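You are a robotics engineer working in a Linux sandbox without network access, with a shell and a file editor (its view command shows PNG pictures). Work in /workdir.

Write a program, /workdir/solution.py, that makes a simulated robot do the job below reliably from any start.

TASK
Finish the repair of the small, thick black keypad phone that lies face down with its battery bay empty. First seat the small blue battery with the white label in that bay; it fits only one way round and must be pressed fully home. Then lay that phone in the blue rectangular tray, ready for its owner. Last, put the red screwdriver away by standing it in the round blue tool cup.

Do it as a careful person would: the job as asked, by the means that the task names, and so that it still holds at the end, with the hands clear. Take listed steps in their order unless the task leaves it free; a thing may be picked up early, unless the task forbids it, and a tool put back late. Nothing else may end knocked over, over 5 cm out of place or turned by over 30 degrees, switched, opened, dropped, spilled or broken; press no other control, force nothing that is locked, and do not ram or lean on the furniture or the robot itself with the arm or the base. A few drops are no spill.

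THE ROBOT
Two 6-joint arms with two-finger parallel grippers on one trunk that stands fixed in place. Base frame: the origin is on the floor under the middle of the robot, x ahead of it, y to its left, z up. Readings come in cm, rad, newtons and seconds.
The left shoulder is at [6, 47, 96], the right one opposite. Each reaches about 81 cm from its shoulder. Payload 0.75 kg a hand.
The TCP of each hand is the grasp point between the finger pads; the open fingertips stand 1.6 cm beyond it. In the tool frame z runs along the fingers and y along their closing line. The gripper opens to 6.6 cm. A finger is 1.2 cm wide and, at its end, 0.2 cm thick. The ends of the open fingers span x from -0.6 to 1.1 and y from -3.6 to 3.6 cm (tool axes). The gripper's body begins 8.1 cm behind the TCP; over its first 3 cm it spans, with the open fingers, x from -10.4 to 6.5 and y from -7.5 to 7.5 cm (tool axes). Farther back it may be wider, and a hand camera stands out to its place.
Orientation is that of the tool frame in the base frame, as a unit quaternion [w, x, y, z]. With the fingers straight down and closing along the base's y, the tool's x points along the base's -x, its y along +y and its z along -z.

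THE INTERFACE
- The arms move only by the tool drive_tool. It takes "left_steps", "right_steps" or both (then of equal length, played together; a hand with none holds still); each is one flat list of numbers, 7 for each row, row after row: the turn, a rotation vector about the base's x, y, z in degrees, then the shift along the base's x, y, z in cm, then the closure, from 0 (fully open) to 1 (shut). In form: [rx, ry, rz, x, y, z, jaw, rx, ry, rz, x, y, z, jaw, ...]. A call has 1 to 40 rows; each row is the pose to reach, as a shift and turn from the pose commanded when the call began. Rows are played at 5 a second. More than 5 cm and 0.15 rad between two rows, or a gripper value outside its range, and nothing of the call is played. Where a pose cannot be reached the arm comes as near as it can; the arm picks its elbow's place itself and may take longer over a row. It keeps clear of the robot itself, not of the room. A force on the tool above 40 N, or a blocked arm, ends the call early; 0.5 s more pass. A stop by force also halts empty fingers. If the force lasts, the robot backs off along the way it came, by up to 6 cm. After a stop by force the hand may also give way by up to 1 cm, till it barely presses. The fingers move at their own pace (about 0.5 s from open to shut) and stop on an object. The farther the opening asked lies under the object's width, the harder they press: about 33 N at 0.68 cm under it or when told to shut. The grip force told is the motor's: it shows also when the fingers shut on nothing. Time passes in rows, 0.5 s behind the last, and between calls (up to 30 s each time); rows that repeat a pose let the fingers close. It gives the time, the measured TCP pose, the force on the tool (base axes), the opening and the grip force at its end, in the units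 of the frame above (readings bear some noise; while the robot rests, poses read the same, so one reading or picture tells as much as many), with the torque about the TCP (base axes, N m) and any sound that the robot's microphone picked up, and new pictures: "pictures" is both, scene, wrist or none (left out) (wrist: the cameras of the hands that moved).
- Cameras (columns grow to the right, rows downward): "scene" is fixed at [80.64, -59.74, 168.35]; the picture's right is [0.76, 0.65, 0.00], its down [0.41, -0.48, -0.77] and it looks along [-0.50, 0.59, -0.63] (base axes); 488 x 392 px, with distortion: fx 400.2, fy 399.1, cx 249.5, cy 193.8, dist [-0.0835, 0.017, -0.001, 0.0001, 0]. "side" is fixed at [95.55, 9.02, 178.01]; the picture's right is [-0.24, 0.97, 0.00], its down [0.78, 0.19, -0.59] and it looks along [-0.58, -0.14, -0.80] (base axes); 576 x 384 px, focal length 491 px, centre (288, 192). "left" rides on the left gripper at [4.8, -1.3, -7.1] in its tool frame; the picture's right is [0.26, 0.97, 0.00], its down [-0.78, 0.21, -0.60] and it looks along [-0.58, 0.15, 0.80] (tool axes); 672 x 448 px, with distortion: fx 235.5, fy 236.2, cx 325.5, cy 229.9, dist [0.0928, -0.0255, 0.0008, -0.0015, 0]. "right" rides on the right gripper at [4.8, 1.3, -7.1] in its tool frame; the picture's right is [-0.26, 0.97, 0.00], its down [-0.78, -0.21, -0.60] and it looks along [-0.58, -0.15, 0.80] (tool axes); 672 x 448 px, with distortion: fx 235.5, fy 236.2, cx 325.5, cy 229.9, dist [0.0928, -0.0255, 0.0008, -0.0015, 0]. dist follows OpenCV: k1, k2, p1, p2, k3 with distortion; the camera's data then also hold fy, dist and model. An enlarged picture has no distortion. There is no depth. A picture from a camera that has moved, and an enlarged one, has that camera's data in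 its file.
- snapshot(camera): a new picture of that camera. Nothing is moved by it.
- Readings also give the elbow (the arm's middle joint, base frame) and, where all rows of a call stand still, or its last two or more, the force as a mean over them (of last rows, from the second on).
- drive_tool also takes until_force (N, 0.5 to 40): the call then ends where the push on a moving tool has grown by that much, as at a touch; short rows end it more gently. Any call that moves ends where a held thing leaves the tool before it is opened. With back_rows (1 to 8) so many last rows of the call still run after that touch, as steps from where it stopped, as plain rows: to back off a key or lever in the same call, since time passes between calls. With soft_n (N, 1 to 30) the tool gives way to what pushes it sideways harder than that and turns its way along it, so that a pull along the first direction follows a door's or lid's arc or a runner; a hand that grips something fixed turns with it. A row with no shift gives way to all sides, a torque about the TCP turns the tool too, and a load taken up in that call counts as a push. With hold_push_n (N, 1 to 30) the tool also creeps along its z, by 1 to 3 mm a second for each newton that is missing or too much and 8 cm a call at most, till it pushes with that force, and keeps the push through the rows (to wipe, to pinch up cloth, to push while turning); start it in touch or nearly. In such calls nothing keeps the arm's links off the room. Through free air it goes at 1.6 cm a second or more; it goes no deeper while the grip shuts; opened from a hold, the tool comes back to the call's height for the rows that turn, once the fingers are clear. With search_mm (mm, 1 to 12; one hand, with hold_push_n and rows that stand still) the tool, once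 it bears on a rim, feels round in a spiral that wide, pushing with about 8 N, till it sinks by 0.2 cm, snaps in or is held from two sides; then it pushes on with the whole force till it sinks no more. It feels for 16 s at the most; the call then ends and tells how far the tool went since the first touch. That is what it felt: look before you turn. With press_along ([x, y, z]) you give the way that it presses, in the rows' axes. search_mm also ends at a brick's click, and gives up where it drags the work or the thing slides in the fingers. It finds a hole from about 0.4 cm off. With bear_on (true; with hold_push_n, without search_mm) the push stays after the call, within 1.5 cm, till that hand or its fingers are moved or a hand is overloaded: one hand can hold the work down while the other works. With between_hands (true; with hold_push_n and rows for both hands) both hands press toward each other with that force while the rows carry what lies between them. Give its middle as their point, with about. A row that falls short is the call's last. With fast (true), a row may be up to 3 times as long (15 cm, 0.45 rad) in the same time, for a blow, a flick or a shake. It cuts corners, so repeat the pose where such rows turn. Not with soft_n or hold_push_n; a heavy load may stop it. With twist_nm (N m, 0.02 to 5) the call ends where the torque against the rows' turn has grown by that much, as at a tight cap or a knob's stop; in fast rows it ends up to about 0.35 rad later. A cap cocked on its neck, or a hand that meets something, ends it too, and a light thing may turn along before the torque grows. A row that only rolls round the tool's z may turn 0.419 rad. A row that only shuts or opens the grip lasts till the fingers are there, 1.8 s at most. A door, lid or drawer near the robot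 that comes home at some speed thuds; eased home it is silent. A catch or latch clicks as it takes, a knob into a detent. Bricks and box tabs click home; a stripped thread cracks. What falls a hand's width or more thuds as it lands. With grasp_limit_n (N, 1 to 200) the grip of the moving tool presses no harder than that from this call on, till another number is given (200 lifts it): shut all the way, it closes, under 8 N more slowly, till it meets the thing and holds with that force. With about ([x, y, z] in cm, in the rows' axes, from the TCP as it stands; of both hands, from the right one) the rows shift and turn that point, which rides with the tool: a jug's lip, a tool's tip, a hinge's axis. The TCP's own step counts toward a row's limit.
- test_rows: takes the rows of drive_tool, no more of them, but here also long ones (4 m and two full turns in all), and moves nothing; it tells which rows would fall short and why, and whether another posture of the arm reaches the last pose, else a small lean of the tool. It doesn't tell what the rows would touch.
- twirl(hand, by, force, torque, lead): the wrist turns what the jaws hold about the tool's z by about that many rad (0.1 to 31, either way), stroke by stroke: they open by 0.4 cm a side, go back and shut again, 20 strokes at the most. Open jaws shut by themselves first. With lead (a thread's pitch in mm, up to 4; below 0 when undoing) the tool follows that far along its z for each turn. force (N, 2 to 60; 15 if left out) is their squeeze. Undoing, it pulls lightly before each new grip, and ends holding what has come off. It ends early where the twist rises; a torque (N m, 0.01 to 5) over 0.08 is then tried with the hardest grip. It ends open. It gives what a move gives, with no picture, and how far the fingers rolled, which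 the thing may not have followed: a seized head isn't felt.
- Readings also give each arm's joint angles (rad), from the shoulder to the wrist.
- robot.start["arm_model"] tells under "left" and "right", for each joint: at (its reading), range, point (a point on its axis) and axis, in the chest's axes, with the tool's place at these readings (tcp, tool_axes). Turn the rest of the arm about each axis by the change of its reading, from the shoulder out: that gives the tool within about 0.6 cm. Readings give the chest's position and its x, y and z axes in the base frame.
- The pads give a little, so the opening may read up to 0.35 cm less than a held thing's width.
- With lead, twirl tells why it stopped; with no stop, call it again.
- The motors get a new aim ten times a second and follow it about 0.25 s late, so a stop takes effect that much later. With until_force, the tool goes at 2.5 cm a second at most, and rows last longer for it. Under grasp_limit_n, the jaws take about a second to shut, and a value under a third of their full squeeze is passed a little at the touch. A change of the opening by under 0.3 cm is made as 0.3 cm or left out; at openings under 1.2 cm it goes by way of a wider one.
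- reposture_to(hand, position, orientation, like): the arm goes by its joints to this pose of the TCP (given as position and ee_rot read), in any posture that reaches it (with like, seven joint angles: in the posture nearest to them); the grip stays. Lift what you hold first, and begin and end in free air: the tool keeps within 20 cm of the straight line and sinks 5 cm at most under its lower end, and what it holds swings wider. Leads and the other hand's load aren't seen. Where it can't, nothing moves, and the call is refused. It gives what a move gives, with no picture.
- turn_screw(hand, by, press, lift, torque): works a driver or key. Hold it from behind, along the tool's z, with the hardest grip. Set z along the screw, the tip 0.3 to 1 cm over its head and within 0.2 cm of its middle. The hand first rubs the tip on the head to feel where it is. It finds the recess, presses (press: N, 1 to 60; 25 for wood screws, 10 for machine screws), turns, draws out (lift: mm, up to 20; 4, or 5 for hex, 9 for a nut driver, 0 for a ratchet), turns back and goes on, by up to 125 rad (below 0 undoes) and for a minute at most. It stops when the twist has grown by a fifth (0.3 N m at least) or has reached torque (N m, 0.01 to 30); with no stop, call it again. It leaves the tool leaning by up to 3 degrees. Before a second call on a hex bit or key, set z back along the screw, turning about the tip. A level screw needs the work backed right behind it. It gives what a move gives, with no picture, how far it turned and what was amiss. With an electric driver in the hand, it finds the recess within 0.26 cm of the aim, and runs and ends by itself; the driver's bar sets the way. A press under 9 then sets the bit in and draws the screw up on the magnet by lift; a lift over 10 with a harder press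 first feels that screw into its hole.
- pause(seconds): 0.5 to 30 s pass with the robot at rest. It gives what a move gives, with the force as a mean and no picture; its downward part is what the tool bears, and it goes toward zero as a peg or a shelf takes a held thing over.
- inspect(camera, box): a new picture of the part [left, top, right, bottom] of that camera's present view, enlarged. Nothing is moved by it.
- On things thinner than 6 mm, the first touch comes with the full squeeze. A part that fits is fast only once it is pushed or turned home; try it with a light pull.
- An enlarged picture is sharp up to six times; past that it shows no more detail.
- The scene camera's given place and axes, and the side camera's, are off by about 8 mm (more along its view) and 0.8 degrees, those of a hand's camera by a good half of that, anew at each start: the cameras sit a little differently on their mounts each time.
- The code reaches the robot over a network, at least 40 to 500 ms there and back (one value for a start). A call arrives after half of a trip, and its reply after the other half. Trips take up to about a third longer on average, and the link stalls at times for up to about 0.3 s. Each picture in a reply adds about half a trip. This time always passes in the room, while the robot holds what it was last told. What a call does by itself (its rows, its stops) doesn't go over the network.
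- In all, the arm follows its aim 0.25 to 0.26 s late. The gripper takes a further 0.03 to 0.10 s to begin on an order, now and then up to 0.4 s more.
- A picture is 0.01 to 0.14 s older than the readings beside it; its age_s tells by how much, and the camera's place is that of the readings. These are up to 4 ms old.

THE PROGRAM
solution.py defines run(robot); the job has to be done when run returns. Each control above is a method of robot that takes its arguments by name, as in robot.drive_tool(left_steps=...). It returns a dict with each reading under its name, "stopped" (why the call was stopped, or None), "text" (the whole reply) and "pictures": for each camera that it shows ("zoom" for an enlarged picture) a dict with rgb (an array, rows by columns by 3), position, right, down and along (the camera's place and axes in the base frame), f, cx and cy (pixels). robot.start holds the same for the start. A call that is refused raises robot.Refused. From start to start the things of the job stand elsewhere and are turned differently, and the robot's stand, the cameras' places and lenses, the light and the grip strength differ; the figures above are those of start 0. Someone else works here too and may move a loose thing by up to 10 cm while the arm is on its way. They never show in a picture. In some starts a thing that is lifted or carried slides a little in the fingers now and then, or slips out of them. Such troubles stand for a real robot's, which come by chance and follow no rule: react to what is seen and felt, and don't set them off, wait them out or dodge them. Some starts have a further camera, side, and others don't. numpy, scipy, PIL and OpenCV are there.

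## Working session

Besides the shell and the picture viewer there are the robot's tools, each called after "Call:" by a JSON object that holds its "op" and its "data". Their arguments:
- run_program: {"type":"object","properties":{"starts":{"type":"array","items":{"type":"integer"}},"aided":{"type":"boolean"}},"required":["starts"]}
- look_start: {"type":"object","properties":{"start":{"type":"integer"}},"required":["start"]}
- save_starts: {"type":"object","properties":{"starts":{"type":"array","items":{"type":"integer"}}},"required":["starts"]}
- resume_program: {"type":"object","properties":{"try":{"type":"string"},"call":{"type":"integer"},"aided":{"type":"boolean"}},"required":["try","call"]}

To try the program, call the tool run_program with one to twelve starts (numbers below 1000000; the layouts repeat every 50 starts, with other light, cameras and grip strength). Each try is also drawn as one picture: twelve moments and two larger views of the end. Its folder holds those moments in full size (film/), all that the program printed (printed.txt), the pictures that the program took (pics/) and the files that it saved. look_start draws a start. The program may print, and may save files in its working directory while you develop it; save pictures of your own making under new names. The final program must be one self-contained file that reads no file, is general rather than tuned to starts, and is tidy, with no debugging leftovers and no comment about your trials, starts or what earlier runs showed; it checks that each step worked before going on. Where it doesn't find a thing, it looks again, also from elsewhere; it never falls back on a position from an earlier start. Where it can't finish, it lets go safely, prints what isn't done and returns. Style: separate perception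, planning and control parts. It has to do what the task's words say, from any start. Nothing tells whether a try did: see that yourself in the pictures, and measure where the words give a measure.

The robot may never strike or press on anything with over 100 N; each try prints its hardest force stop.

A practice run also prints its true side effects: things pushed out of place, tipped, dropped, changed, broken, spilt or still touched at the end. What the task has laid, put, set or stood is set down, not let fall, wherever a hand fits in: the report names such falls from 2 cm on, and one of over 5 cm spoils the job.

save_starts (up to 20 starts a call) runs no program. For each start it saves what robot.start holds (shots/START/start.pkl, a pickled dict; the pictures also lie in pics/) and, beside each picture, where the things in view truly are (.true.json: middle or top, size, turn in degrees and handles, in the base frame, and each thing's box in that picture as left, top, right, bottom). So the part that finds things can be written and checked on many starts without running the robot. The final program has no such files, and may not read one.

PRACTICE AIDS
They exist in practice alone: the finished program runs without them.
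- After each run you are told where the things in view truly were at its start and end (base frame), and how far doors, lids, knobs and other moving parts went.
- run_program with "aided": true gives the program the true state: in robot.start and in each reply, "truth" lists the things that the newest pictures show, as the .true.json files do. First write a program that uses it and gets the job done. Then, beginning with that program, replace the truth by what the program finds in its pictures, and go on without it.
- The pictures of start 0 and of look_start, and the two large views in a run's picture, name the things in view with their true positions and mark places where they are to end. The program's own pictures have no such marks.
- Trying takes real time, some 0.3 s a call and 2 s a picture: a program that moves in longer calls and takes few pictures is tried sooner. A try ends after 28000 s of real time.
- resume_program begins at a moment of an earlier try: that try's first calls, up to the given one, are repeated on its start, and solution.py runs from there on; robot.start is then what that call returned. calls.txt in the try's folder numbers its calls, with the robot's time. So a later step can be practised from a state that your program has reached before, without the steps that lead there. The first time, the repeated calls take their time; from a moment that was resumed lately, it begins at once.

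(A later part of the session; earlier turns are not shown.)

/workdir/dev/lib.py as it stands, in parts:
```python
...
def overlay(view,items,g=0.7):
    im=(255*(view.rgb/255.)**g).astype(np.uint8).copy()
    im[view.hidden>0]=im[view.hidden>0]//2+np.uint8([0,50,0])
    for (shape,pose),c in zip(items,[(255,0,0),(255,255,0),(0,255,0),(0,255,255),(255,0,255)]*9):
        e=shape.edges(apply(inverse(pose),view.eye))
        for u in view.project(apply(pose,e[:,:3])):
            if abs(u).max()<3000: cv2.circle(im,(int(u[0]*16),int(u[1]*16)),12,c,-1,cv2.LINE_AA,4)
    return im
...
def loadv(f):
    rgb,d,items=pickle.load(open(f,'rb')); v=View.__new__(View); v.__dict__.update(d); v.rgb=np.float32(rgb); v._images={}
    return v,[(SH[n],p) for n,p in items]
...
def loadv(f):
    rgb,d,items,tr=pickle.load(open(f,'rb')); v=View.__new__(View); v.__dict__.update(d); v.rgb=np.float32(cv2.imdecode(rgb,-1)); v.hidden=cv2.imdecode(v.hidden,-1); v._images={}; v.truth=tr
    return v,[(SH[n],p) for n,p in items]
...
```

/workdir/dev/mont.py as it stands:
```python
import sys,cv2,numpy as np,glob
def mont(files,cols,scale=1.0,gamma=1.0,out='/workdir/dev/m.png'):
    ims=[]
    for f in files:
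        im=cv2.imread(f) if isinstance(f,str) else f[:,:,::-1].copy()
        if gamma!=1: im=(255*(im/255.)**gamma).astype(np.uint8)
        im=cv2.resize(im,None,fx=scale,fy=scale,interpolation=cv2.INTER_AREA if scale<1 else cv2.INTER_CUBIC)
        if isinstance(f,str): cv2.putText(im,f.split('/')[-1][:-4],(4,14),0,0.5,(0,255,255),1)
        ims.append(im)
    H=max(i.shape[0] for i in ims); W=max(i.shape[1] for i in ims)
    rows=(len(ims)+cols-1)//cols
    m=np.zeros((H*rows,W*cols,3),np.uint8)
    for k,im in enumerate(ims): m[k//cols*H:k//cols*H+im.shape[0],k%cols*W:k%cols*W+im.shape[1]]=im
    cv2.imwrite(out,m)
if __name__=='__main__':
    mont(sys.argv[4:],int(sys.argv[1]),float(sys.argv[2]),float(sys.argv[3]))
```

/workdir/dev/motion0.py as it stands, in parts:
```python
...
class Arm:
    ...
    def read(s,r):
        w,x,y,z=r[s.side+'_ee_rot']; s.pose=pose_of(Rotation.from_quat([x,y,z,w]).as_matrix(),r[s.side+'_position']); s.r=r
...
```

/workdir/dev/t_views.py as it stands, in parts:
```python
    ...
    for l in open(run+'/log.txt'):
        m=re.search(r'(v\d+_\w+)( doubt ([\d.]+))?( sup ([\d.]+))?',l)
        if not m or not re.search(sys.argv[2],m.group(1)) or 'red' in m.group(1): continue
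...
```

View /workdir/dev/m.png

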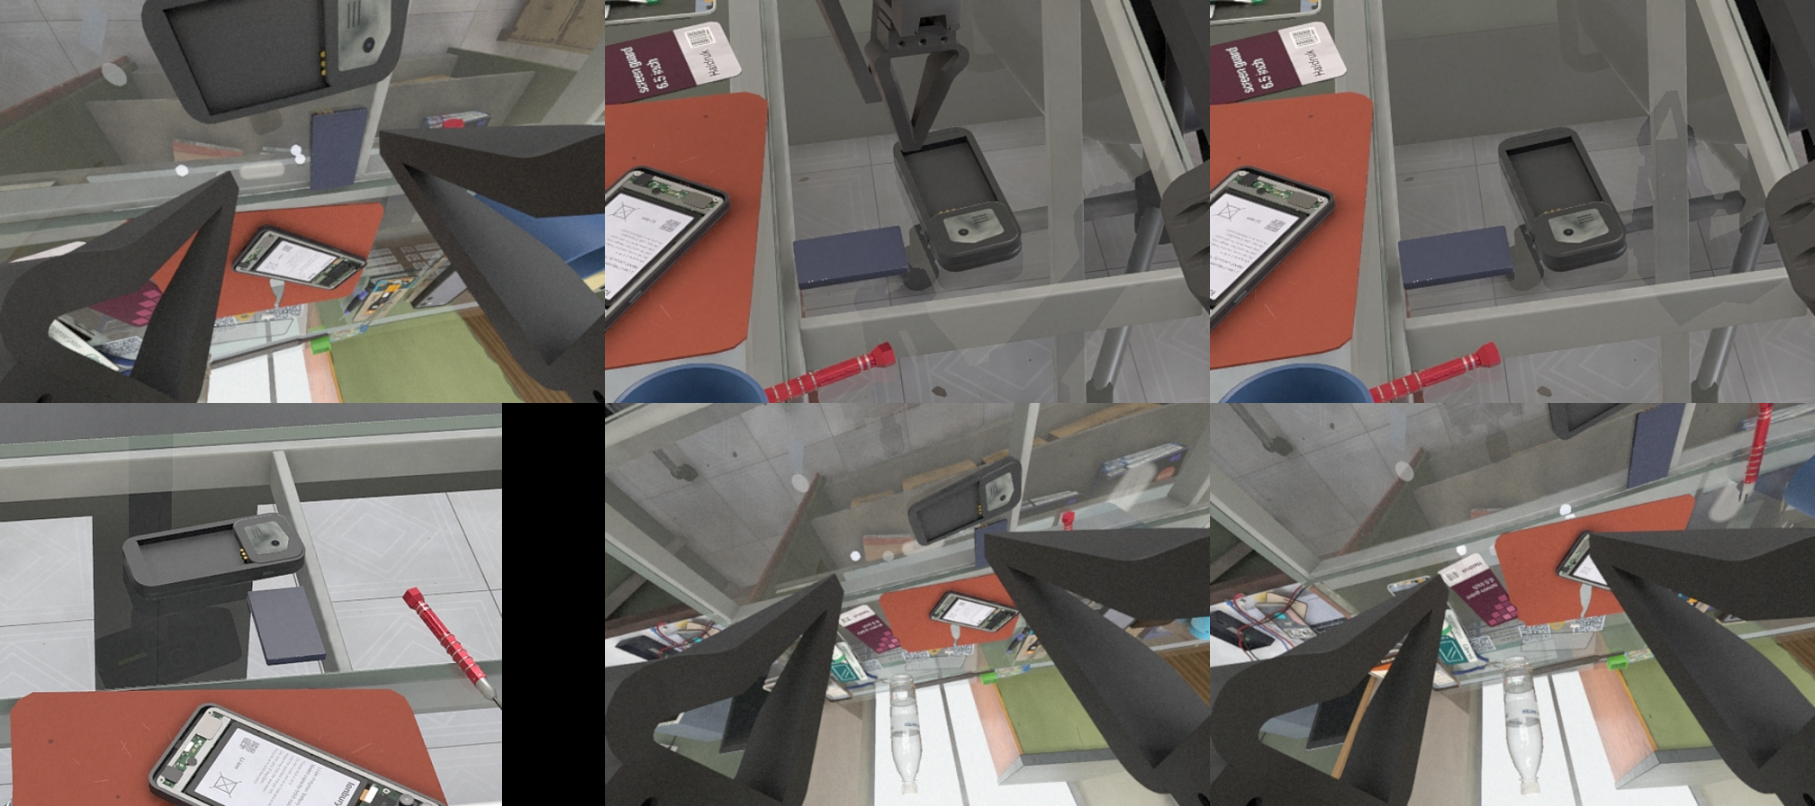

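```bash
cd /workdir/dev; grep -v "slide\|lean\|viewpoint\|watch\|Tray\|Cup \|settle" ../runs/042_start444/log.txt | cut -c1-150 | sed -n '/injected 2/,$p' | head -75; python - <<'E'
from lib import *
import re
R='/workdir/runs/042_start444/'
t=open(R+'log.txt').read(); t=t[t.index('slipped'):]
names=re.findall(r'v\d+_\w+',t)[:12]
ims=[]
for n in names:
    v,it=loadv(R+n+'.pkl'); im=overlay(v,it[:1]); s=500/max(im.shape[1],im.shape[0]*1.5); im=cv2.resize(im,None,fx=s,fy=s); cv2.putText(im,n,(5,20),0,0.7,(255,255,0),2); ims.append(im)
mont(ims,4,0.95)
E
```

```text
 53   87.9 >>> setback: injected 2
 54   90.0 PLAN battery right cost 0.5 y 0.0 tilt 0 roll 0 cam +1 goal tilt 0
 56   97.4   travel right [ 43.47 -18.1   95.1 ] err [0.06 0.13 1.2 ] 2.6 q [ 0.65  0.65  1.05  0.02  1.48 -2.48]
 57   97.4 v022_Batter doubt 2.1541390783495955 sup 1.00 seen 1.00 delta [-0.18 -0.16 -0.06 -0.92  0.65  0.13] 
 61   97.4 PLAN battery right cost 0.5 y 0.0 tilt 0 roll 0 cam +1 goal tilt 0
 63  101.6   travel right [ 43.41 -17.99  92.6 ] err [ 0.23 -0.16 -0.21] 0.4 q [ 0.64  0.66  1.18  0.03  1.31 -2.5 ]
 64  101.6 v025_Batter doubt 0.8 sup 1.00 seen 1.00 delta [ 0.01 -0.02  0.06  0.14 -0.04 -0.14] 
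 73  112.6 v026_Batter doubt 0.3 sup 1.00 seen 1.00 delta [ 0.04  0.03  0.02  0.09 -0.04 -0.04] 
 74  113.9   GRIP 3.77
 76  115.7 v027_held sup 1.00 seen 0.81 delta [-0.12  0.02  0.03 -0.15  0.11 -0.1 ]
 77  125.1 STOPPED stopped in row 40 (right hand): the held thing left the tool; the commanded pose is now the measured one
 77  125.1 >>> setback: the battery slipped out of the fingers
 80  126.9 v028_Batter doubt 2.0 sup 1.00 seen 1.00 delta [ 0.    0.    0.01  0.24 -0.02 -0.06] 
 82  131.8   travel right [36.27 -6.87 97.44] err [ 0.04  0.   -0.49] 0.8 q [0.92 0.65 1.03 0.01 1.36 0.27]
 83  131.8 v029_PhoneB doubt 2.2512479449387692 sup 0.95 seen 0.86 delta [-0.2  -0.13 -0.1  -1.5  -0.21  0.21] 
 84  131.8 v030_Batter doubt 2.2535918160057573 sup 1.00 seen 1.00 delta [ 0.16 -0.12 -0.03  1.15 -1.3  -0.51] 
 84  131.8 PLAN battery right cost 3.8 y -2.4 tilt 12 roll 0 cam +1 goal tilt 12
 86  136.8   travel right [34.78 -7.7  98.29] err [0.02 0.09 0.09] 0.4 q [ 0.96  0.52  1.21 -0.06  1.21  0.33]
 87  136.8 v031_PhoneB doubt 2.4966804824588658 sup 1.00 seen 0.89 delta [-0.06  0.03 -0.08  0.36 -0.05  0.08] 
 88  136.8 v032_Batter doubt 2.5769798697235724 sup 1.00 seen 1.00 delta [-0.01 -0.    0.04 -0.1   0.3  -0.14] 
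 92  136.8 PLAN battery right cost 3.8 y -2.4 tilt 12 roll 0 cam +1 goal tilt 12
 94  141.1   travel right [35.81 -8.36 95.2 ] err [-0.22 -0.14  0.28] 0.3 q [ 0.93  0.53  1.3  -0.05  1.11  0.32]
 95  141.1 v035_PhoneB doubt 0.8440293149169564 sup 0.87 seen 0.80 delta [ 0.03 -0.07 -0.   -0.23  0.25 -0.17] 
 96  141.1 v036_Batter doubt 0.8753915176449749 sup 1.00 seen 1.00 delta [-0.   -0.    0.03 -0.17 -0.31  0.01] 
103  154.2 v037_PhoneB_FAIL doubt 0.3
105  154.2 v038_PhoneB_FAIL doubt 2.0
106  154.2 v039_PhoneB_FAIL doubt 2.0
107  154.2 v040_PhoneB_FAIL doubt 2.0
108  154.2 v041_PhoneB_FAIL doubt 2.0
110  154.2 v042_PhoneB_FAIL doubt 2.0
111  154.2 v043_PhoneB_FAIL doubt 2.0
112  154.2 v044_PhoneB_FAIL doubt 2.0
113  154.2 v045_PhoneB_FAIL doubt 2.0
114  154.2 v046_PhoneB_FAIL doubt 2.0
115  154.2 v047_PhoneB_FAIL doubt 2.0
115  154.2 >>> setback: the battery is lost from sight
116  169.0 PLAN battery right cost 3.8 y -2.4 tilt 12 roll 0 cam +1 goal tilt 12
118  175.3   travel right [34.84 -7.75 98.37] err [0.2  0.05 0.17] 0.1 q [ 0.95  0.52  1.21 -0.05  1.21  0.33]
119  175.3 v048_PhoneB doubt 2.5111330564674046 sup 0.99 seen 0.91 delta [-0.01  0.05  0.    0.04 -0.14  0.15] 
120  175.3 v049_Batter doubt 2.5606843128475436 sup 1.00 seen 1.00 delta [ 0.    0.01 -0.02  0.2   0.17 -0.02] 
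124  175.3 PLAN battery right cost 3.8 y -2.4 tilt 12 roll 0 cam +1 goal tilt 12
126  179.9   travel right [35.81 -8.34 95.2 ] err [-0.24 -0.03  0.72] 0.6 q [ 0.94  0.52  1.29 -0.05  1.12  0.32]
127  179.9 v052_PhoneB doubt 0.8652881852230552 sup 0.86 seen 0.82 delta [ 0.02 -0.04  0.01 -0.09  0.16 -0.21] 
128  179.9 v053_Batter doubt 0.8922334565653142 sup 1.00 seen 1.00 delta [ 0.   -0.02 -0.   -0.2  -0.19  0.08] 
135  193.1 v054_PhoneB_FAIL doubt 0.3
137  193.1 v055_PhoneB_FAIL doubt 2.0
138  193.1 v056_PhoneB_FAIL doubt 2.0
139  193.1 v057_PhoneB_FAIL doubt 2.0
140  193.1 v058_PhoneB_FAIL doubt 2.0
141  193.1 v059_PhoneB_FAIL doubt 2.0
143  193.1 v060_PhoneB_FAIL doubt 2.0
144  193.1 v061_PhoneB_FAIL doubt 2.0
145  193.1 v062_PhoneB_FAIL doubt 2.0
146  193.1 v063_PhoneB_FAIL doubt 2.0
147  193.1 v064_PhoneB_FAIL doubt 2.0
147  193.1 >>> setback: the battery is lost from sight
149  217.0   travel right [ 25.   -40.88 113.  ] err [0.6  0.26 1.43] 1.0 q [ 0.31 -0.28  1.55  0.01  1.85  0.32]
151  217.0 v065_PhoneB_FAIL doubt 2.0
152  217.0 v066_PhoneB_FAIL doubt 2.0
153  217.0 v067_PhoneB_FAIL doubt 2.0
154  217.0 v068_PhoneB_FAIL doubt 2.0
155  217.0 v069_PhoneB_FAIL doubt 2.0
156  217.0 v070_Batter doubt 2.0 sup 1.00 seen 1.00 delta [-0.64  0.09  0.74  0.78  0.97  0.09] 
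158  217.0 v071_PhoneB_FAIL doubt 2.0
159  217.0 v072_PhoneB_FAIL doubt 2.0
160  217.0 v073_PhoneB_FAIL doubt 2.0
161  217.0 v074_PhoneB_FAIL doubt 2.0
162  217.0 v075_PhoneB_FAIL doubt 2.0
163  217.0 v076_PhoneB_FAIL doubt 2.0
165  217.0 v077_PhoneB_FAIL doubt 2.0
166  217.0 v078_PhoneB_FAIL doubt 2.0
167  217.0 v079_PhoneB_FAIL doubt 2.0
168  217.0 v080_PhoneB_FAIL doubt 2.0
169  217.0 v081_PhoneB_FAIL doubt 2.0
170  217.0 v082_PhoneB_FAIL doubt 2.0
```

View /workdir/dev/m.png

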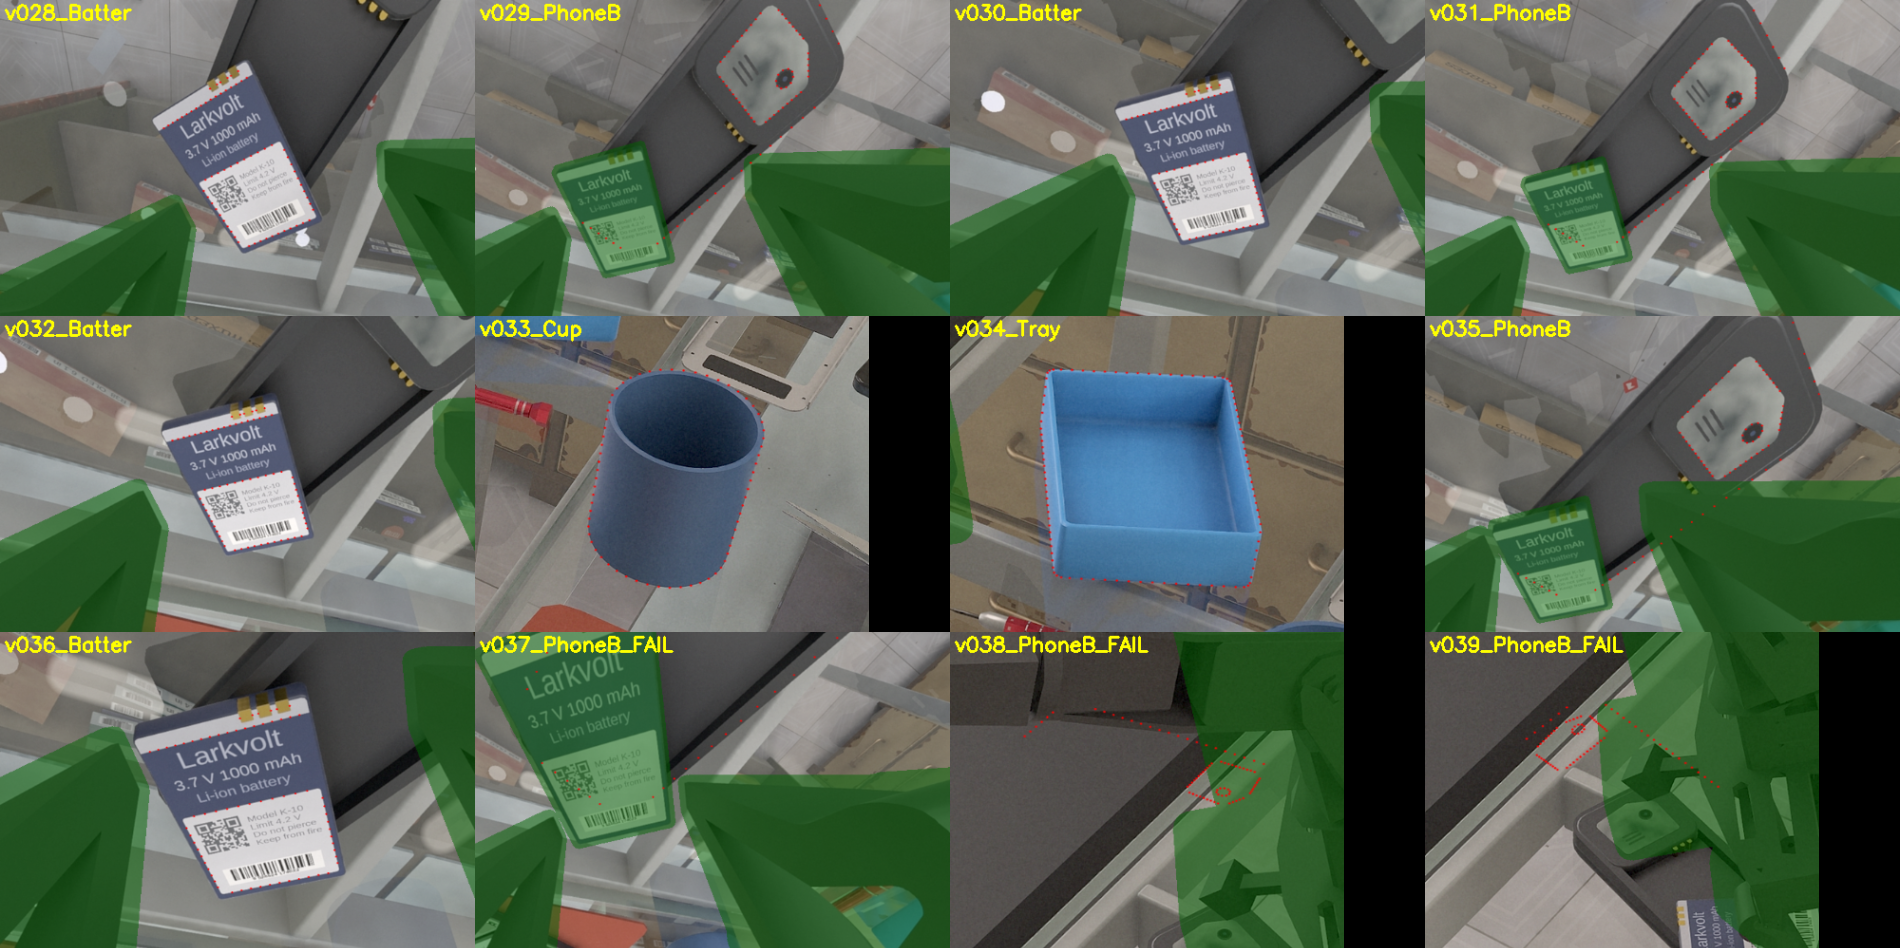

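```bash
cd /workdir; cp -r src dev/bak/src_042; wc -l src/*.py; cat dev/build.sh; ls dev; ls runs | tail -15
```

```text
   101 src/p1_geometry.py
   687 src/p2_perception.py
   513 src/p3_planning.py
   394 src/p4_control.py
   479 src/p5_job.py
  2174 total
#!/bin/sh
# usage: build.sh [extra dev files]
cd /workdir; cat src/p*.py "$@" > solution.py; python -m py_compile solution.py
a.txt
a0.txt
b.txt
b0.txt
bak
base0.py
bat_cal.pkl
build.sh
cal_bat.py
cal_cup.py
cal_fing.py
cal_ph.py
cal_phone.py
cal_phone2.py
calib.py
coarse.pkl
common.py
cuponly.py
e.py
e1.py
e2.py
edge.py
edit.py
exp1.py
exp_cup.py
faulty.py
halfside.py
kin.py
layouts.py
lg.sh
lib.py
m.png
m1.png
m2.png
m3.png
mont.py
motion0.py
n.txt
noside.py
o.txt
phone_cal.pkl
phone_cal2.pkl
plot.py
pm.py
rep.py
sv.py
t1.py
t2.py
t3.py
t4.py
t5.py
t6.py
t_cam.py
t_coarse.py
t_col.py
t_cup.py
t_cupall.py
t_cupmiss.py
t_dip.py
t_edge.py
t_end.py
t_h3.py
t_hang.py
t_held.py
t_held2.py
t_hover.py
t_hview.py
t_lean.py
t_mask.py
t_one.py
t_plan.py
t_ray.py
t_recup.py
t_sag.py
t_sd.py
t_sd2.py
t_seat.py
t_stall.py
t_tr.py
t_tri.py
t_views.py
t_vp.py
t_wary.py
tail.py
tail0.py
vis.py
041_start391
041_start397
041_start399
042_start386
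042_start391
042_start400
042_start407
042_start412
042_start415
042_start419
042_start423
042_start428
042_start434
042_start441
042_start444
```

```bash
cd /workdir; cat src/p5_job.py
```

```text
# ---------------------------------------------------------------- control: handling things

class Worker:
    """Finds, picks up and sets down things with the two arms."""

    def __init__(self, robot):
        self.arms = [Arm(robot, side) for side in ("left", "right")]
        self.lookout = Lookout(robot, self.arms)
        self.things = self.lookout.things
        self.ground = self.errors_at_grip = None
        self.astray = {}

    def holder(self, shape):
        return next((arm for arm in self.arms if arm.hand.load is shape), None)

    def park(self, arm):
        """Take an empty hand up and aside, out of the cameras' and the other arm's way."""
        target = shift(25, 0.87 * arm.kinematics.shoulder[1], COUNTER_Z + 23) @ turn("y", np.pi)
        if not arm.hand.load and gap(arm.pose, target)[0] > 4:
            arm.travel(target, self.things)

    def engage(self, arm):
        """Make an empty hand ready for work."""
        for other in self.arms:
            if other is not arm:
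                self.park(other)
        arm.set_opening(FULL_OPENING)

    def survey(self, shapes):
        """Calibrate the hands' cameras, find the things, and note the free ground that they mark out."""
        for arm in self.arms:
            self.park(arm)
            for sideways in (0, 6, -6):
                arm.settle(shift(y=sideways) @ arm.pose, 2.0)
                if arm.calibrate():
                    break
        self.find([shape for shape in shapes if shape not in self.things])
        self.ground = Ground(self.things)

    def clear_hands(self):
        for arm in self.arms:
            if arm.hand.load:
                self.put_down(arm)
            self.park(arm)

    def start_afresh(self, shapes):
        """Empty and park the hands, and give up what is believed about the places of these things."""
        self.clear_hands()
        self.astray.update({shape: None for shape in shapes if not self.lookout.is_masked(shape)})

    def find(self, shapes):
        """Find things anywhere: with the fixed cameras, again with the hands aside, then with the hands' cameras."""
        missing = self.lookout.find(shapes)
        if missing:
            self.clear_hands()
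            missing = self.lookout.find(missing)
        for arm, (x, y) in itertools.product(self.arms, ((32, 0.6), (32, 0.2), (42, 0.3), (44, 0.65))):
            if missing:
                self.engage(arm)
                arm.travel(shift(x, y * arm.kinematics.shoulder[1], COUNTER_Z + 20) @ turn("y", np.pi - 0.2), self.things)
                missing = [shape for shape in missing if not self.lookout.look_around(arm, shape, self.lookout.area)]
        if missing:
            raise Lost("cannot find the " + " and the ".join(shape.name for shape in missing))

    def find_astray(self):
        """Find what has gone astray, first with the hand that lost it. What isn't flat and by itself gets a close look."""
        astray = dict(self.astray)
        self.find([shape for shape, arm in astray.items()
                   if not (arm and self.lookout.look_around(arm, shape, around(self.things[shape], 13)))])
        self.astray.clear()
        for shape in astray:
            if shape.may_lean and (not lies_flat(shape, self.things[shape]) or neighbours_of(shape, self.things)):
                self.visit(shape)

    def visit(self, shape):
        """Look at a thing from above with whichever hand gets there best; gives that arm."""
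        pose = self.things[shape]
        top = shift(*pose[:2, 3], apply(pose, shape.corners)[:, 2].max() + 1.0) @ turn("z", yaw_of(pose))
        arm, tool = self.reach(top, np.radians(np.arange(0, 360, 30)), without(self.things, shape))
        self.examine(arm, shape, inverse(pose) @ tool, 1.0, 1.5)
        return arm

    def reach(self, pose, yaws, things):
        """An arm, made ready, and its tool pose for bringing the fingertips to a pose."""
        plan = plan_touch(self.arms, pose, yaws, things)
        if plan is None:
            raise Setback("no hand gets there")
        self.engage(plan[0])
        return plan

    def examine(self, arm, shape, work, doubt, lowest):
        """Look at a thing from near a tool pose given in its frame; if need be from farther off."""
        for farther in (0, 1, 2):
            shown = {self.lookout.look_of(thing): self.things[thing] for thing in self.stack(shape)}
            pose = viewpoint(arm, shown, self.things[shape] @ work, self.things, self.ground, doubt + farther, lowest + 2 * farther)
            if pose is not None:
                arm.travel(pose, self.things)
                if self.sight(arm, shape, min(2 * doubt + farther, 2.0)):
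                    return
        self.start_afresh(self.stack(shape))
        raise Setback(f"the {shape.name} cannot be seen from near")

    def stack(self, shape):
        return [*supports_of(shape, self.things[shape], self.things), shape]

    def sight(self, arm, shape, doubt):
        """Sight what a thing lies on, the thing and its neighbours; tells whether the first two were seen."""
        stack = self.stack(shape)
        for thing in stack:
            before = self.things[thing]
            if not self.lookout.look(arm, thing, doubt) and (thing is shape or not self.lookout.is_masked(thing)):
                self.watch(thing)
                if not self.lookout.look_around(arm, thing, around(before, 13)):
                    return False
            if has_moved(thing, self.things[thing], before):
                raise Setback(f"the {thing.name} has moved")
        for thing in neighbours_of(shape, self.things):
            if thing not in stack and doubt > 0.5:
                self.lookout.glance(arm, thing, doubt)
        return True

    def follow(self, arm, shape):
        """Sight a thing anew during close work."""
        if not self.sight(arm, shape, 0.3):
            raise Setback(f"the {shape.name} is lost from sight")

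    def check_grip(self, arm, shallowest=np.inf):
        """Measure how the load lies in the hand. One that isn't recognised there, or is held too high up, is put down."""
        load = arm.hand.load
        seen = self.lookout.measure_grip(arm)
        if not seen:
            arm.rise(1.0)
            seen = self.lookout.measure_grip(arm)
        if not seen or apply(inverse(arm.hand.grip), FINGERTIP)[2] > shallowest:
            self.put_down(arm)
            self.astray[load] = arm
            raise Setback(f"the {load.name} has shifted in the fingers")

    def watch(self, *shapes):
        for shape in shapes:
            if self.lookout.was_moved(shape):
                raise Setback(f"the {shape.name} has moved")

    def plan(self, shape, destination, arms=None, former=None):
        plan = plan_transfer(arms or self.arms, shape, destination, self.things, former)
        if plan is None:
            raise Setback(f"no grip brings the {shape.name} there")
        return plan

    def pick_up(self, shape, destination):
        """Grip a thing in a way that also reaches the destination, and lift it. Until then the hold counts as failed."""
        handling, plan = HANDLING[shape], self.plan(shape, destination)
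        arm, over = plan.arm, np.ptp(shape.corners[:, 2]) + 0.4
        self.engage(arm)
        self.examine(arm, shape, plan.hold, 2.0, over + 2.5)
        self.watch(CUP, TRAY)
        hold = self.plan(shape, destination, [arm], plan).hold
        arm.failed_holds.append((shape, hold))
        arm.set_opening(max(handling.opening, 4.5))
        self.examine(arm, shape, hold, 0.4, over)
        arm.set_opening(handling.opening)
        arm.settle(self.things[shape] @ shift(z=over) @ hold, 0.25)
        arm.settle(self.things[shape] @ hold)
        if shape is not SCREWDRIVER:
            self.follow(arm, shape)
            arm.settle(self.things[shape] @ hold, 0.13)
        arm.set_opening(0.0)
        self.lookout.touch(shape)
        if abs(arm.hand.opening - handling.width + 0.1) > 0.45:
            self.astray[shape] = arm
            raise Setback(f"the grip missed the {shape.name}")
        self.errors_at_grip = arm.lean, arm.offset
        arm.hand.load, arm.hand.grip = shape, inverse(arm.pose) @ self.lookout.take(shape)
        arm.rise(2.0)
        self.check_grip(arm, handling.shallowest)
        arm.failed_holds.pop()

    def let_go(self, arm, spare):
        """Open the fingers by so much, and note where the load is."""
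        load, pose = arm.hand.load, arm.pose @ arm.hand.grip
        arm.hand.load = None
        arm.set_opening(HANDLING[load].width + spare)
        self.lookout.put(load, pose)

    def put_on_counter(self, arm, spot):
        shape = arm.hand.load
        arm.lean, arm.offset = self.errors_at_grip
        arm.travel(shift(z=2.5) @ spot @ inverse(arm.hand.grip), self.things)
        self.lookout.measure_grip(arm)
        arm.settle(shift(z=0.8) @ spot @ inverse(arm.hand.grip), 0.4)
        arm.touch_down(shift(z=0.2) @ spot @ inverse(arm.hand.grip), 0.25)
        self.let_go(arm, 1.4)
        self.lookout.put(shape, laid_flat(shape, self.things[shape]))
        arm.rise(3.0)

    def put_down(self, arm):
        """Lay a hand's load on the nearest free spot."""
        spot = nearest_spot(arm, self.things, self.ground)
        if spot is None:
            raise Setback(f"no free spot for the {arm.hand.load.name}")
        self.put_on_counter(arm, spot)

    def drag(self, shape):
        """Draw a thing away from its neighbours with the shut fingers' tips on its top."""
        spot = dragging_spot(shape, self.things[shape])
        arm, tool = self.reach(spot, np.radians(np.arange(0, 360, 30)), without(self.things, shape))
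        self.examine(arm, shape, inverse(self.things[shape]) @ tool, 0.8, 2.5)
        tool = shift(*(dragging_spot(shape, self.things[shape]) - spot)[:3, 3]) @ tool
        way = plan_drag(arm, tool, shape, self.things, self.ground)
        arm.set_opening(0.0)
        arm.settle(shift(z=2.5) @ tool, 0.4)
        arm.settle(shift(z=0.5) @ tool, 0.25)
        arm.press(3, way)
        self.lookout.put(shape, laid_flat(shape, shift(*way) @ self.lookout.take(shape)))
        self.astray[shape] = arm
        arm.rise(5.0)
        arm.set_opening(FULL_OPENING)
        self.find_astray()

    def free(self, shape):
        for _ in range(2):
            if not self.holder(shape) and is_stuck(shape, self.things):
                self.drag(shape)

    def move_within_reach(self, shape):
        """Bring a thing to a better spot first, if what is to be done with it is hard or impossible where it lies."""
        direct = onward_cost(self.arms, shape, self.things)
        if direct > 4.5:
            spot, cost = plan_detour(self.arms, shape, self.things, self.ground)
            if cost + 1.0 < direct:
                self.pick_up(shape, on_counter(spot))
                self.put_on_counter(self.holder(shape), spot)
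            elif np.isinf(direct) and shape is not PHONE:
                self.drag(shape)

    def drop_useless_grip(self, shape):
        arm = self.holder(shape)
        if arm and plan_transfer([arm], shape, DESTINATIONS[shape], self.things) is None:
            self.put_down(arm)

    def take(self, shape):
        """The arm that holds a thing so that it reaches its destination; the thing is picked up or gripped anew if need be."""
        self.drop_useless_grip(shape)
        if not self.holder(shape):
            self.free(shape)
            self.move_within_reach(shape)
            self.pick_up(shape, DESTINATIONS[shape])
        return self.holder(shape)

    def recover(self):
        """After a setback: note what has slipped out of a hand, and take the hands off the things."""
        for arm in self.arms:
            load = arm.hand.load
            if load and arm.hand.opening < 0.5 * HANDLING[load].width:
                self.lookout.put(load, laid_flat(load, arm.pose @ arm.hand.grip))
                arm.hand.load, self.astray[load] = None, arm
            if not arm.hand.load and arm.jaw == 1.0 and arm.hand.opening > 0.5:
                arm.set_opening(min(arm.hand.opening + 1.0, FULL_OPENING))
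            for _ in range(4):
                if height_of(arm.pose, arm.hand) < 2.0 or clearance(arm.pose, Hand(FULL_OPENING), self.things) < 0.3:
                    arm.rise(2.5)
            if arm in self.astray.values():
                arm.set_opening(FULL_OPENING)


# ---------------------------------------------------------------- the job

class Repair:
    """The three steps. Each starts from whatever state it finds and returns only once its result has been seen."""

    def __init__(self, robot):
        self.worker = Worker(robot)
        self.lookout, self.things = self.worker.lookout, self.worker.things

    def survey(self):
        self.worker.survey((BATTERY, PHONE, TRAY, CUP, SCREWDRIVER))

    def seat_battery(self):
        worker = self.worker
        if worker.holder(PHONE):
            worker.put_down(worker.holder(PHONE))
        worker.find_astray()
        worker.drop_useless_grip(BATTERY)
        if worker.holder(BATTERY):
            self.lay_in_bay(worker.holder(BATTERY))
        elif not over_bay(against_seat(self.things)):
            worker.free(BATTERY)
            if BATTERY not in riders_of(PHONE, self.things):
                worker.move_within_reach(PHONE)
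            self.lay_in_bay(worker.take(BATTERY))
        elif not in_bay(against_seat(self.things)):
            if is_stuck(BATTERY, self.things):
                self.slide_into_bay()
            else:
                self.lay_in_bay(worker.take(BATTERY))
        self.press_home()
        LOADED_PHONE.note_battery(against_seat(self.things))
        self.lookout.take(BATTERY)
        self.lookout.put(LOADED_PHONE, self.lookout.take(PHONE))

    def lay_in_bay(self, arm):
        worker = self.worker

        def above(rise):
            """The tool's pose with the battery over its seat and the fingertips so far over the rim."""
            tool = self.things[PHONE] @ PHONE.seat @ inverse(arm.hand.grip)
            return shift(z=PHONE.rim + rise - height_of(tool, Hand(arm.hand.opening))) @ tool

        worker.examine(arm, PHONE, PHONE.seat @ inverse(arm.hand.grip), 1.0, 2.2)
        worker.plan(BATTERY, IN_BAY)
        worker.check_grip(arm)
        worker.examine(arm, PHONE, PHONE.seat @ inverse(arm.hand.grip), 0.3, 1.5)
        arm.settle(above(0.7), 0.2)
        for rise in (0.5, 0.12, 0.12, 0.12):
            arm.settle(above(rise))
            worker.check_grip(arm)
            worker.follow(arm, PHONE)
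            distance, angle = gap(arm.pose, above(0.12))
            if distance + 3 * angle < 0.13:
                break
        if apart(arm.pose, above(0.12)) > 0.2:
            raise Setback("the battery cannot be brought over the bay")
        worker.let_go(arm, 1.2)
        self.lookout.put(BATTERY, self.things[PHONE] @ PHONE.seat)
        arm.rise(2.0)

    def slide_into_bay(self):
        """Cage a battery that hangs on the bay's side between the fingertips, and slide it to the middle."""
        worker = self.worker
        x, y = against_seat(self.things)[:2, 3]
        middle = self.things[PHONE] @ PHONE.seat @ shift(0, y, PHONE.rim + 0.12 - PHONE.seat[2, 3])
        arm, tool = worker.reach(middle, (np.pi / 2, -np.pi / 2), without(self.things, PHONE, BATTERY))
        hold = inverse(self.things[PHONE]) @ tool
        worker.examine(arm, BATTERY, inverse(self.things[BATTERY]) @ tool, 0.5, 1.5)
        for rise in (1.2, 0):
            arm.settle(self.things[PHONE] @ shift(x, 0, rise) @ hold, 0.15)
        arm.set_opening(HANDLING[BATTERY].width + 0.2)
        arm.settle(self.things[PHONE] @ hold)
        arm.set_opening(HANDLING[BATTERY].opening)
        self.lookout.put(BATTERY, self.things[PHONE] @ PHONE.seat @ shift(y=y))
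        arm.rise(2.0)

    def press_home(self):
        """Press the battery's middle with the fingertips, harder each time, until it is seen to be home."""
        worker = self.worker
        top = self.things[PHONE] @ PHONE.seat @ shift(z=BATTERY.top + 0.1)
        arm, tool = worker.reach(top, np.radians(np.arange(0, 360, 30)), without(self.things, PHONE, BATTERY))
        hold = inverse(self.things[PHONE]) @ tool

        def measure():
            arm.set_opening(FULL_OPENING)
            worker.examine(arm, BATTERY, inverse(self.things[BATTERY]) @ self.things[PHONE] @ hold, 0.6, 2.0)
            if not in_bay(against_seat(self.things)):
                raise Setback("the battery lies askew")
            return against_seat(self.things)

        before = measure()
        self.lookout.touch(PHONE)
        for force in (8, 16, 24, 30):
            arm.set_opening(1.0)
            arm.settle(shift(z=0.4) @ self.things[PHONE] @ hold, 0.2)
            arm.press(force)
            arm.rise(2.0)
            if is_home(measure(), before, any(arm.snap_heard for arm in worker.arms)):
                return
        raise Setback("the battery does not go home")

    def lay_phone(self):
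        worker = self.worker
        worker.find_astray()
        if worker.holder(LOADED_PHONE) or not in_tray(self.things):
            self.lower_into_tray(worker.take(LOADED_PHONE))
        worker.visit(LOADED_PHONE)
        if not in_tray(self.things):
            raise Setback("the phone does not lie in the tray")

    def lower_into_tray(self, arm):
        worker = self.worker
        for doubt, lowest in ((0.8, IN_TRAY.rise + 0.3), (0.3, IN_TRAY.rise)):
            goal = worker.plan(LOADED_PHONE, IN_TRAY).goal
            worker.examine(arm, TRAY, goal @ inverse(arm.hand.grip), doubt, lowest)
            worker.check_grip(arm)
        tool = self.things[TRAY] @ goal @ inverse(arm.hand.grip)
        arm.settle(shift(z=IN_TRAY.rise - 0.3) @ tool, 0.2)
        arm.settle(shift(z=2.0) @ tool, 0.3)
        arm.touch_down(shift(z=0.1) @ tool, 0.2)
        worker.let_go(arm, 0.5)
        arm.rise(IN_TRAY.rise + 0.5)

    def stand_screwdriver(self):
        worker = self.worker
        beside_cup = SCREWDRIVER in worker.astray and apart(self.things[SCREWDRIVER], self.things[CUP]) < 9
        if not (beside_cup and self.seen_in_cup()):
            worker.find_astray()
            self.lower_into_cup(worker.take(SCREWDRIVER))
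            if not self.seen_in_cup():
                raise Setback("the screwdriver is not in the cup")

    def aim_at_cup(self, arm):
        """Bring the held screwdriver over the cup; gives the tool's pose with it standing inside.

        Unless two fixed cameras show both, the hand's camera also looks at the cup from beside it.
        """
        worker = self.worker

        def inside():
            return self.things[CUP] @ goal @ inverse(arm.hand.grip)

        for attempt in range(5):
            goal = worker.plan(SCREWDRIVER, IN_CUP).goal
            arm.travel(shift(z=IN_CUP.rise) @ inside(), self.things)
            worker.watch(CUP)
            worker.check_grip(arm)
            if self.lookout.measure_over_cup(arm) < 2 and attempt == 0:
                for doubt in (2.5, 1.8):
                    worker.examine(arm, CUP, dipped(goal @ inverse(arm.hand.grip)), doubt, 2.0)
            elif apart(arm.pose, inside()) < 1.2 and gap(arm.pose, inside())[1] < 0.12 + 0.02 * attempt:
                return inside()
        raise Setback("the screwdriver cannot be brought over the cup")

    def lower_into_cup(self, arm):
        worker, tool = self.worker, self.aim_at_cup(arm)
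        arm.settle(shift(z=IN_CUP.rise) @ tool, 0.5)
        for rise in (6.0, 2.5):
            arm.slide(shift(z=rise) @ tool, 2.5)
            if (arm.pose - tool)[2, 3] > rise + 1.2:
                arm.rise(IN_CUP.rise - rise)
                raise Setback("the screwdriver meets the cup's rim")
        arm.touch_down(tool, 0.35)
        worker.let_go(arm, 1.8)
        worker.astray[SCREWDRIVER] = arm
        arm.rise(1.5)
        arm.slide(shift(z=1.0) @ arm.pose @ shift(z=-8))

    def seen_in_cup(self):
        self.worker.clear_hands()
        camera, cup = self.lookout.watch(CUP)
        return bool(camera) and red_in_cup(camera.view(apply(cup, CUP.corners), 1.0), cup) > 0.6


def persist(robot, worker, step, shapes, attempts):
    """Run a step, and again after each setback; gives the last setback if it never succeeds.

    When a setback repeats itself, the step's things are looked for afresh.
    """
    setbacks = []
    while len(setbacks) < attempts:
        try:
            if setbacks:
                worker.recover()
            if len(setbacks) > 1 and str(setbacks[-1]) == str(setbacks[-2]):
                worker.start_afresh(shapes)
            step()
            return None
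        except (Setback, robot.Refused) as setback:
            print("setback:", setback)
            setbacks.append(setback)
            if sum(isinstance(earlier, Lost) for earlier in setbacks) > 2:
                break
    return setbacks[-1]


def run(robot):
    repair = Repair(robot)
    steps = [("finding the things", repair.survey, ()),
             ("seating the battery", repair.seat_battery, (PHONE, BATTERY)),
             ("laying the phone in the tray", repair.lay_phone, (TRAY, LOADED_PHONE)),
             ("standing the screwdriver in the cup", repair.stand_screwdriver, (CUP, SCREWDRIVER))]
    for index, (name, step, shapes) in enumerate(steps):
        trouble = persist(robot, repair.worker, step, shapes, 14)
        if trouble:
            print("Not done:", ", ".join(name for name, _, _ in steps[index:]) + ";", trouble)
            break
    else:
        print("Done: the battery is home, the phone lies in the tray and the screwdriver stands in the cup.")
    if persist(robot, repair.worker, repair.worker.clear_hands, (), 3):
        print("Not done: taking the hands clear.")
```

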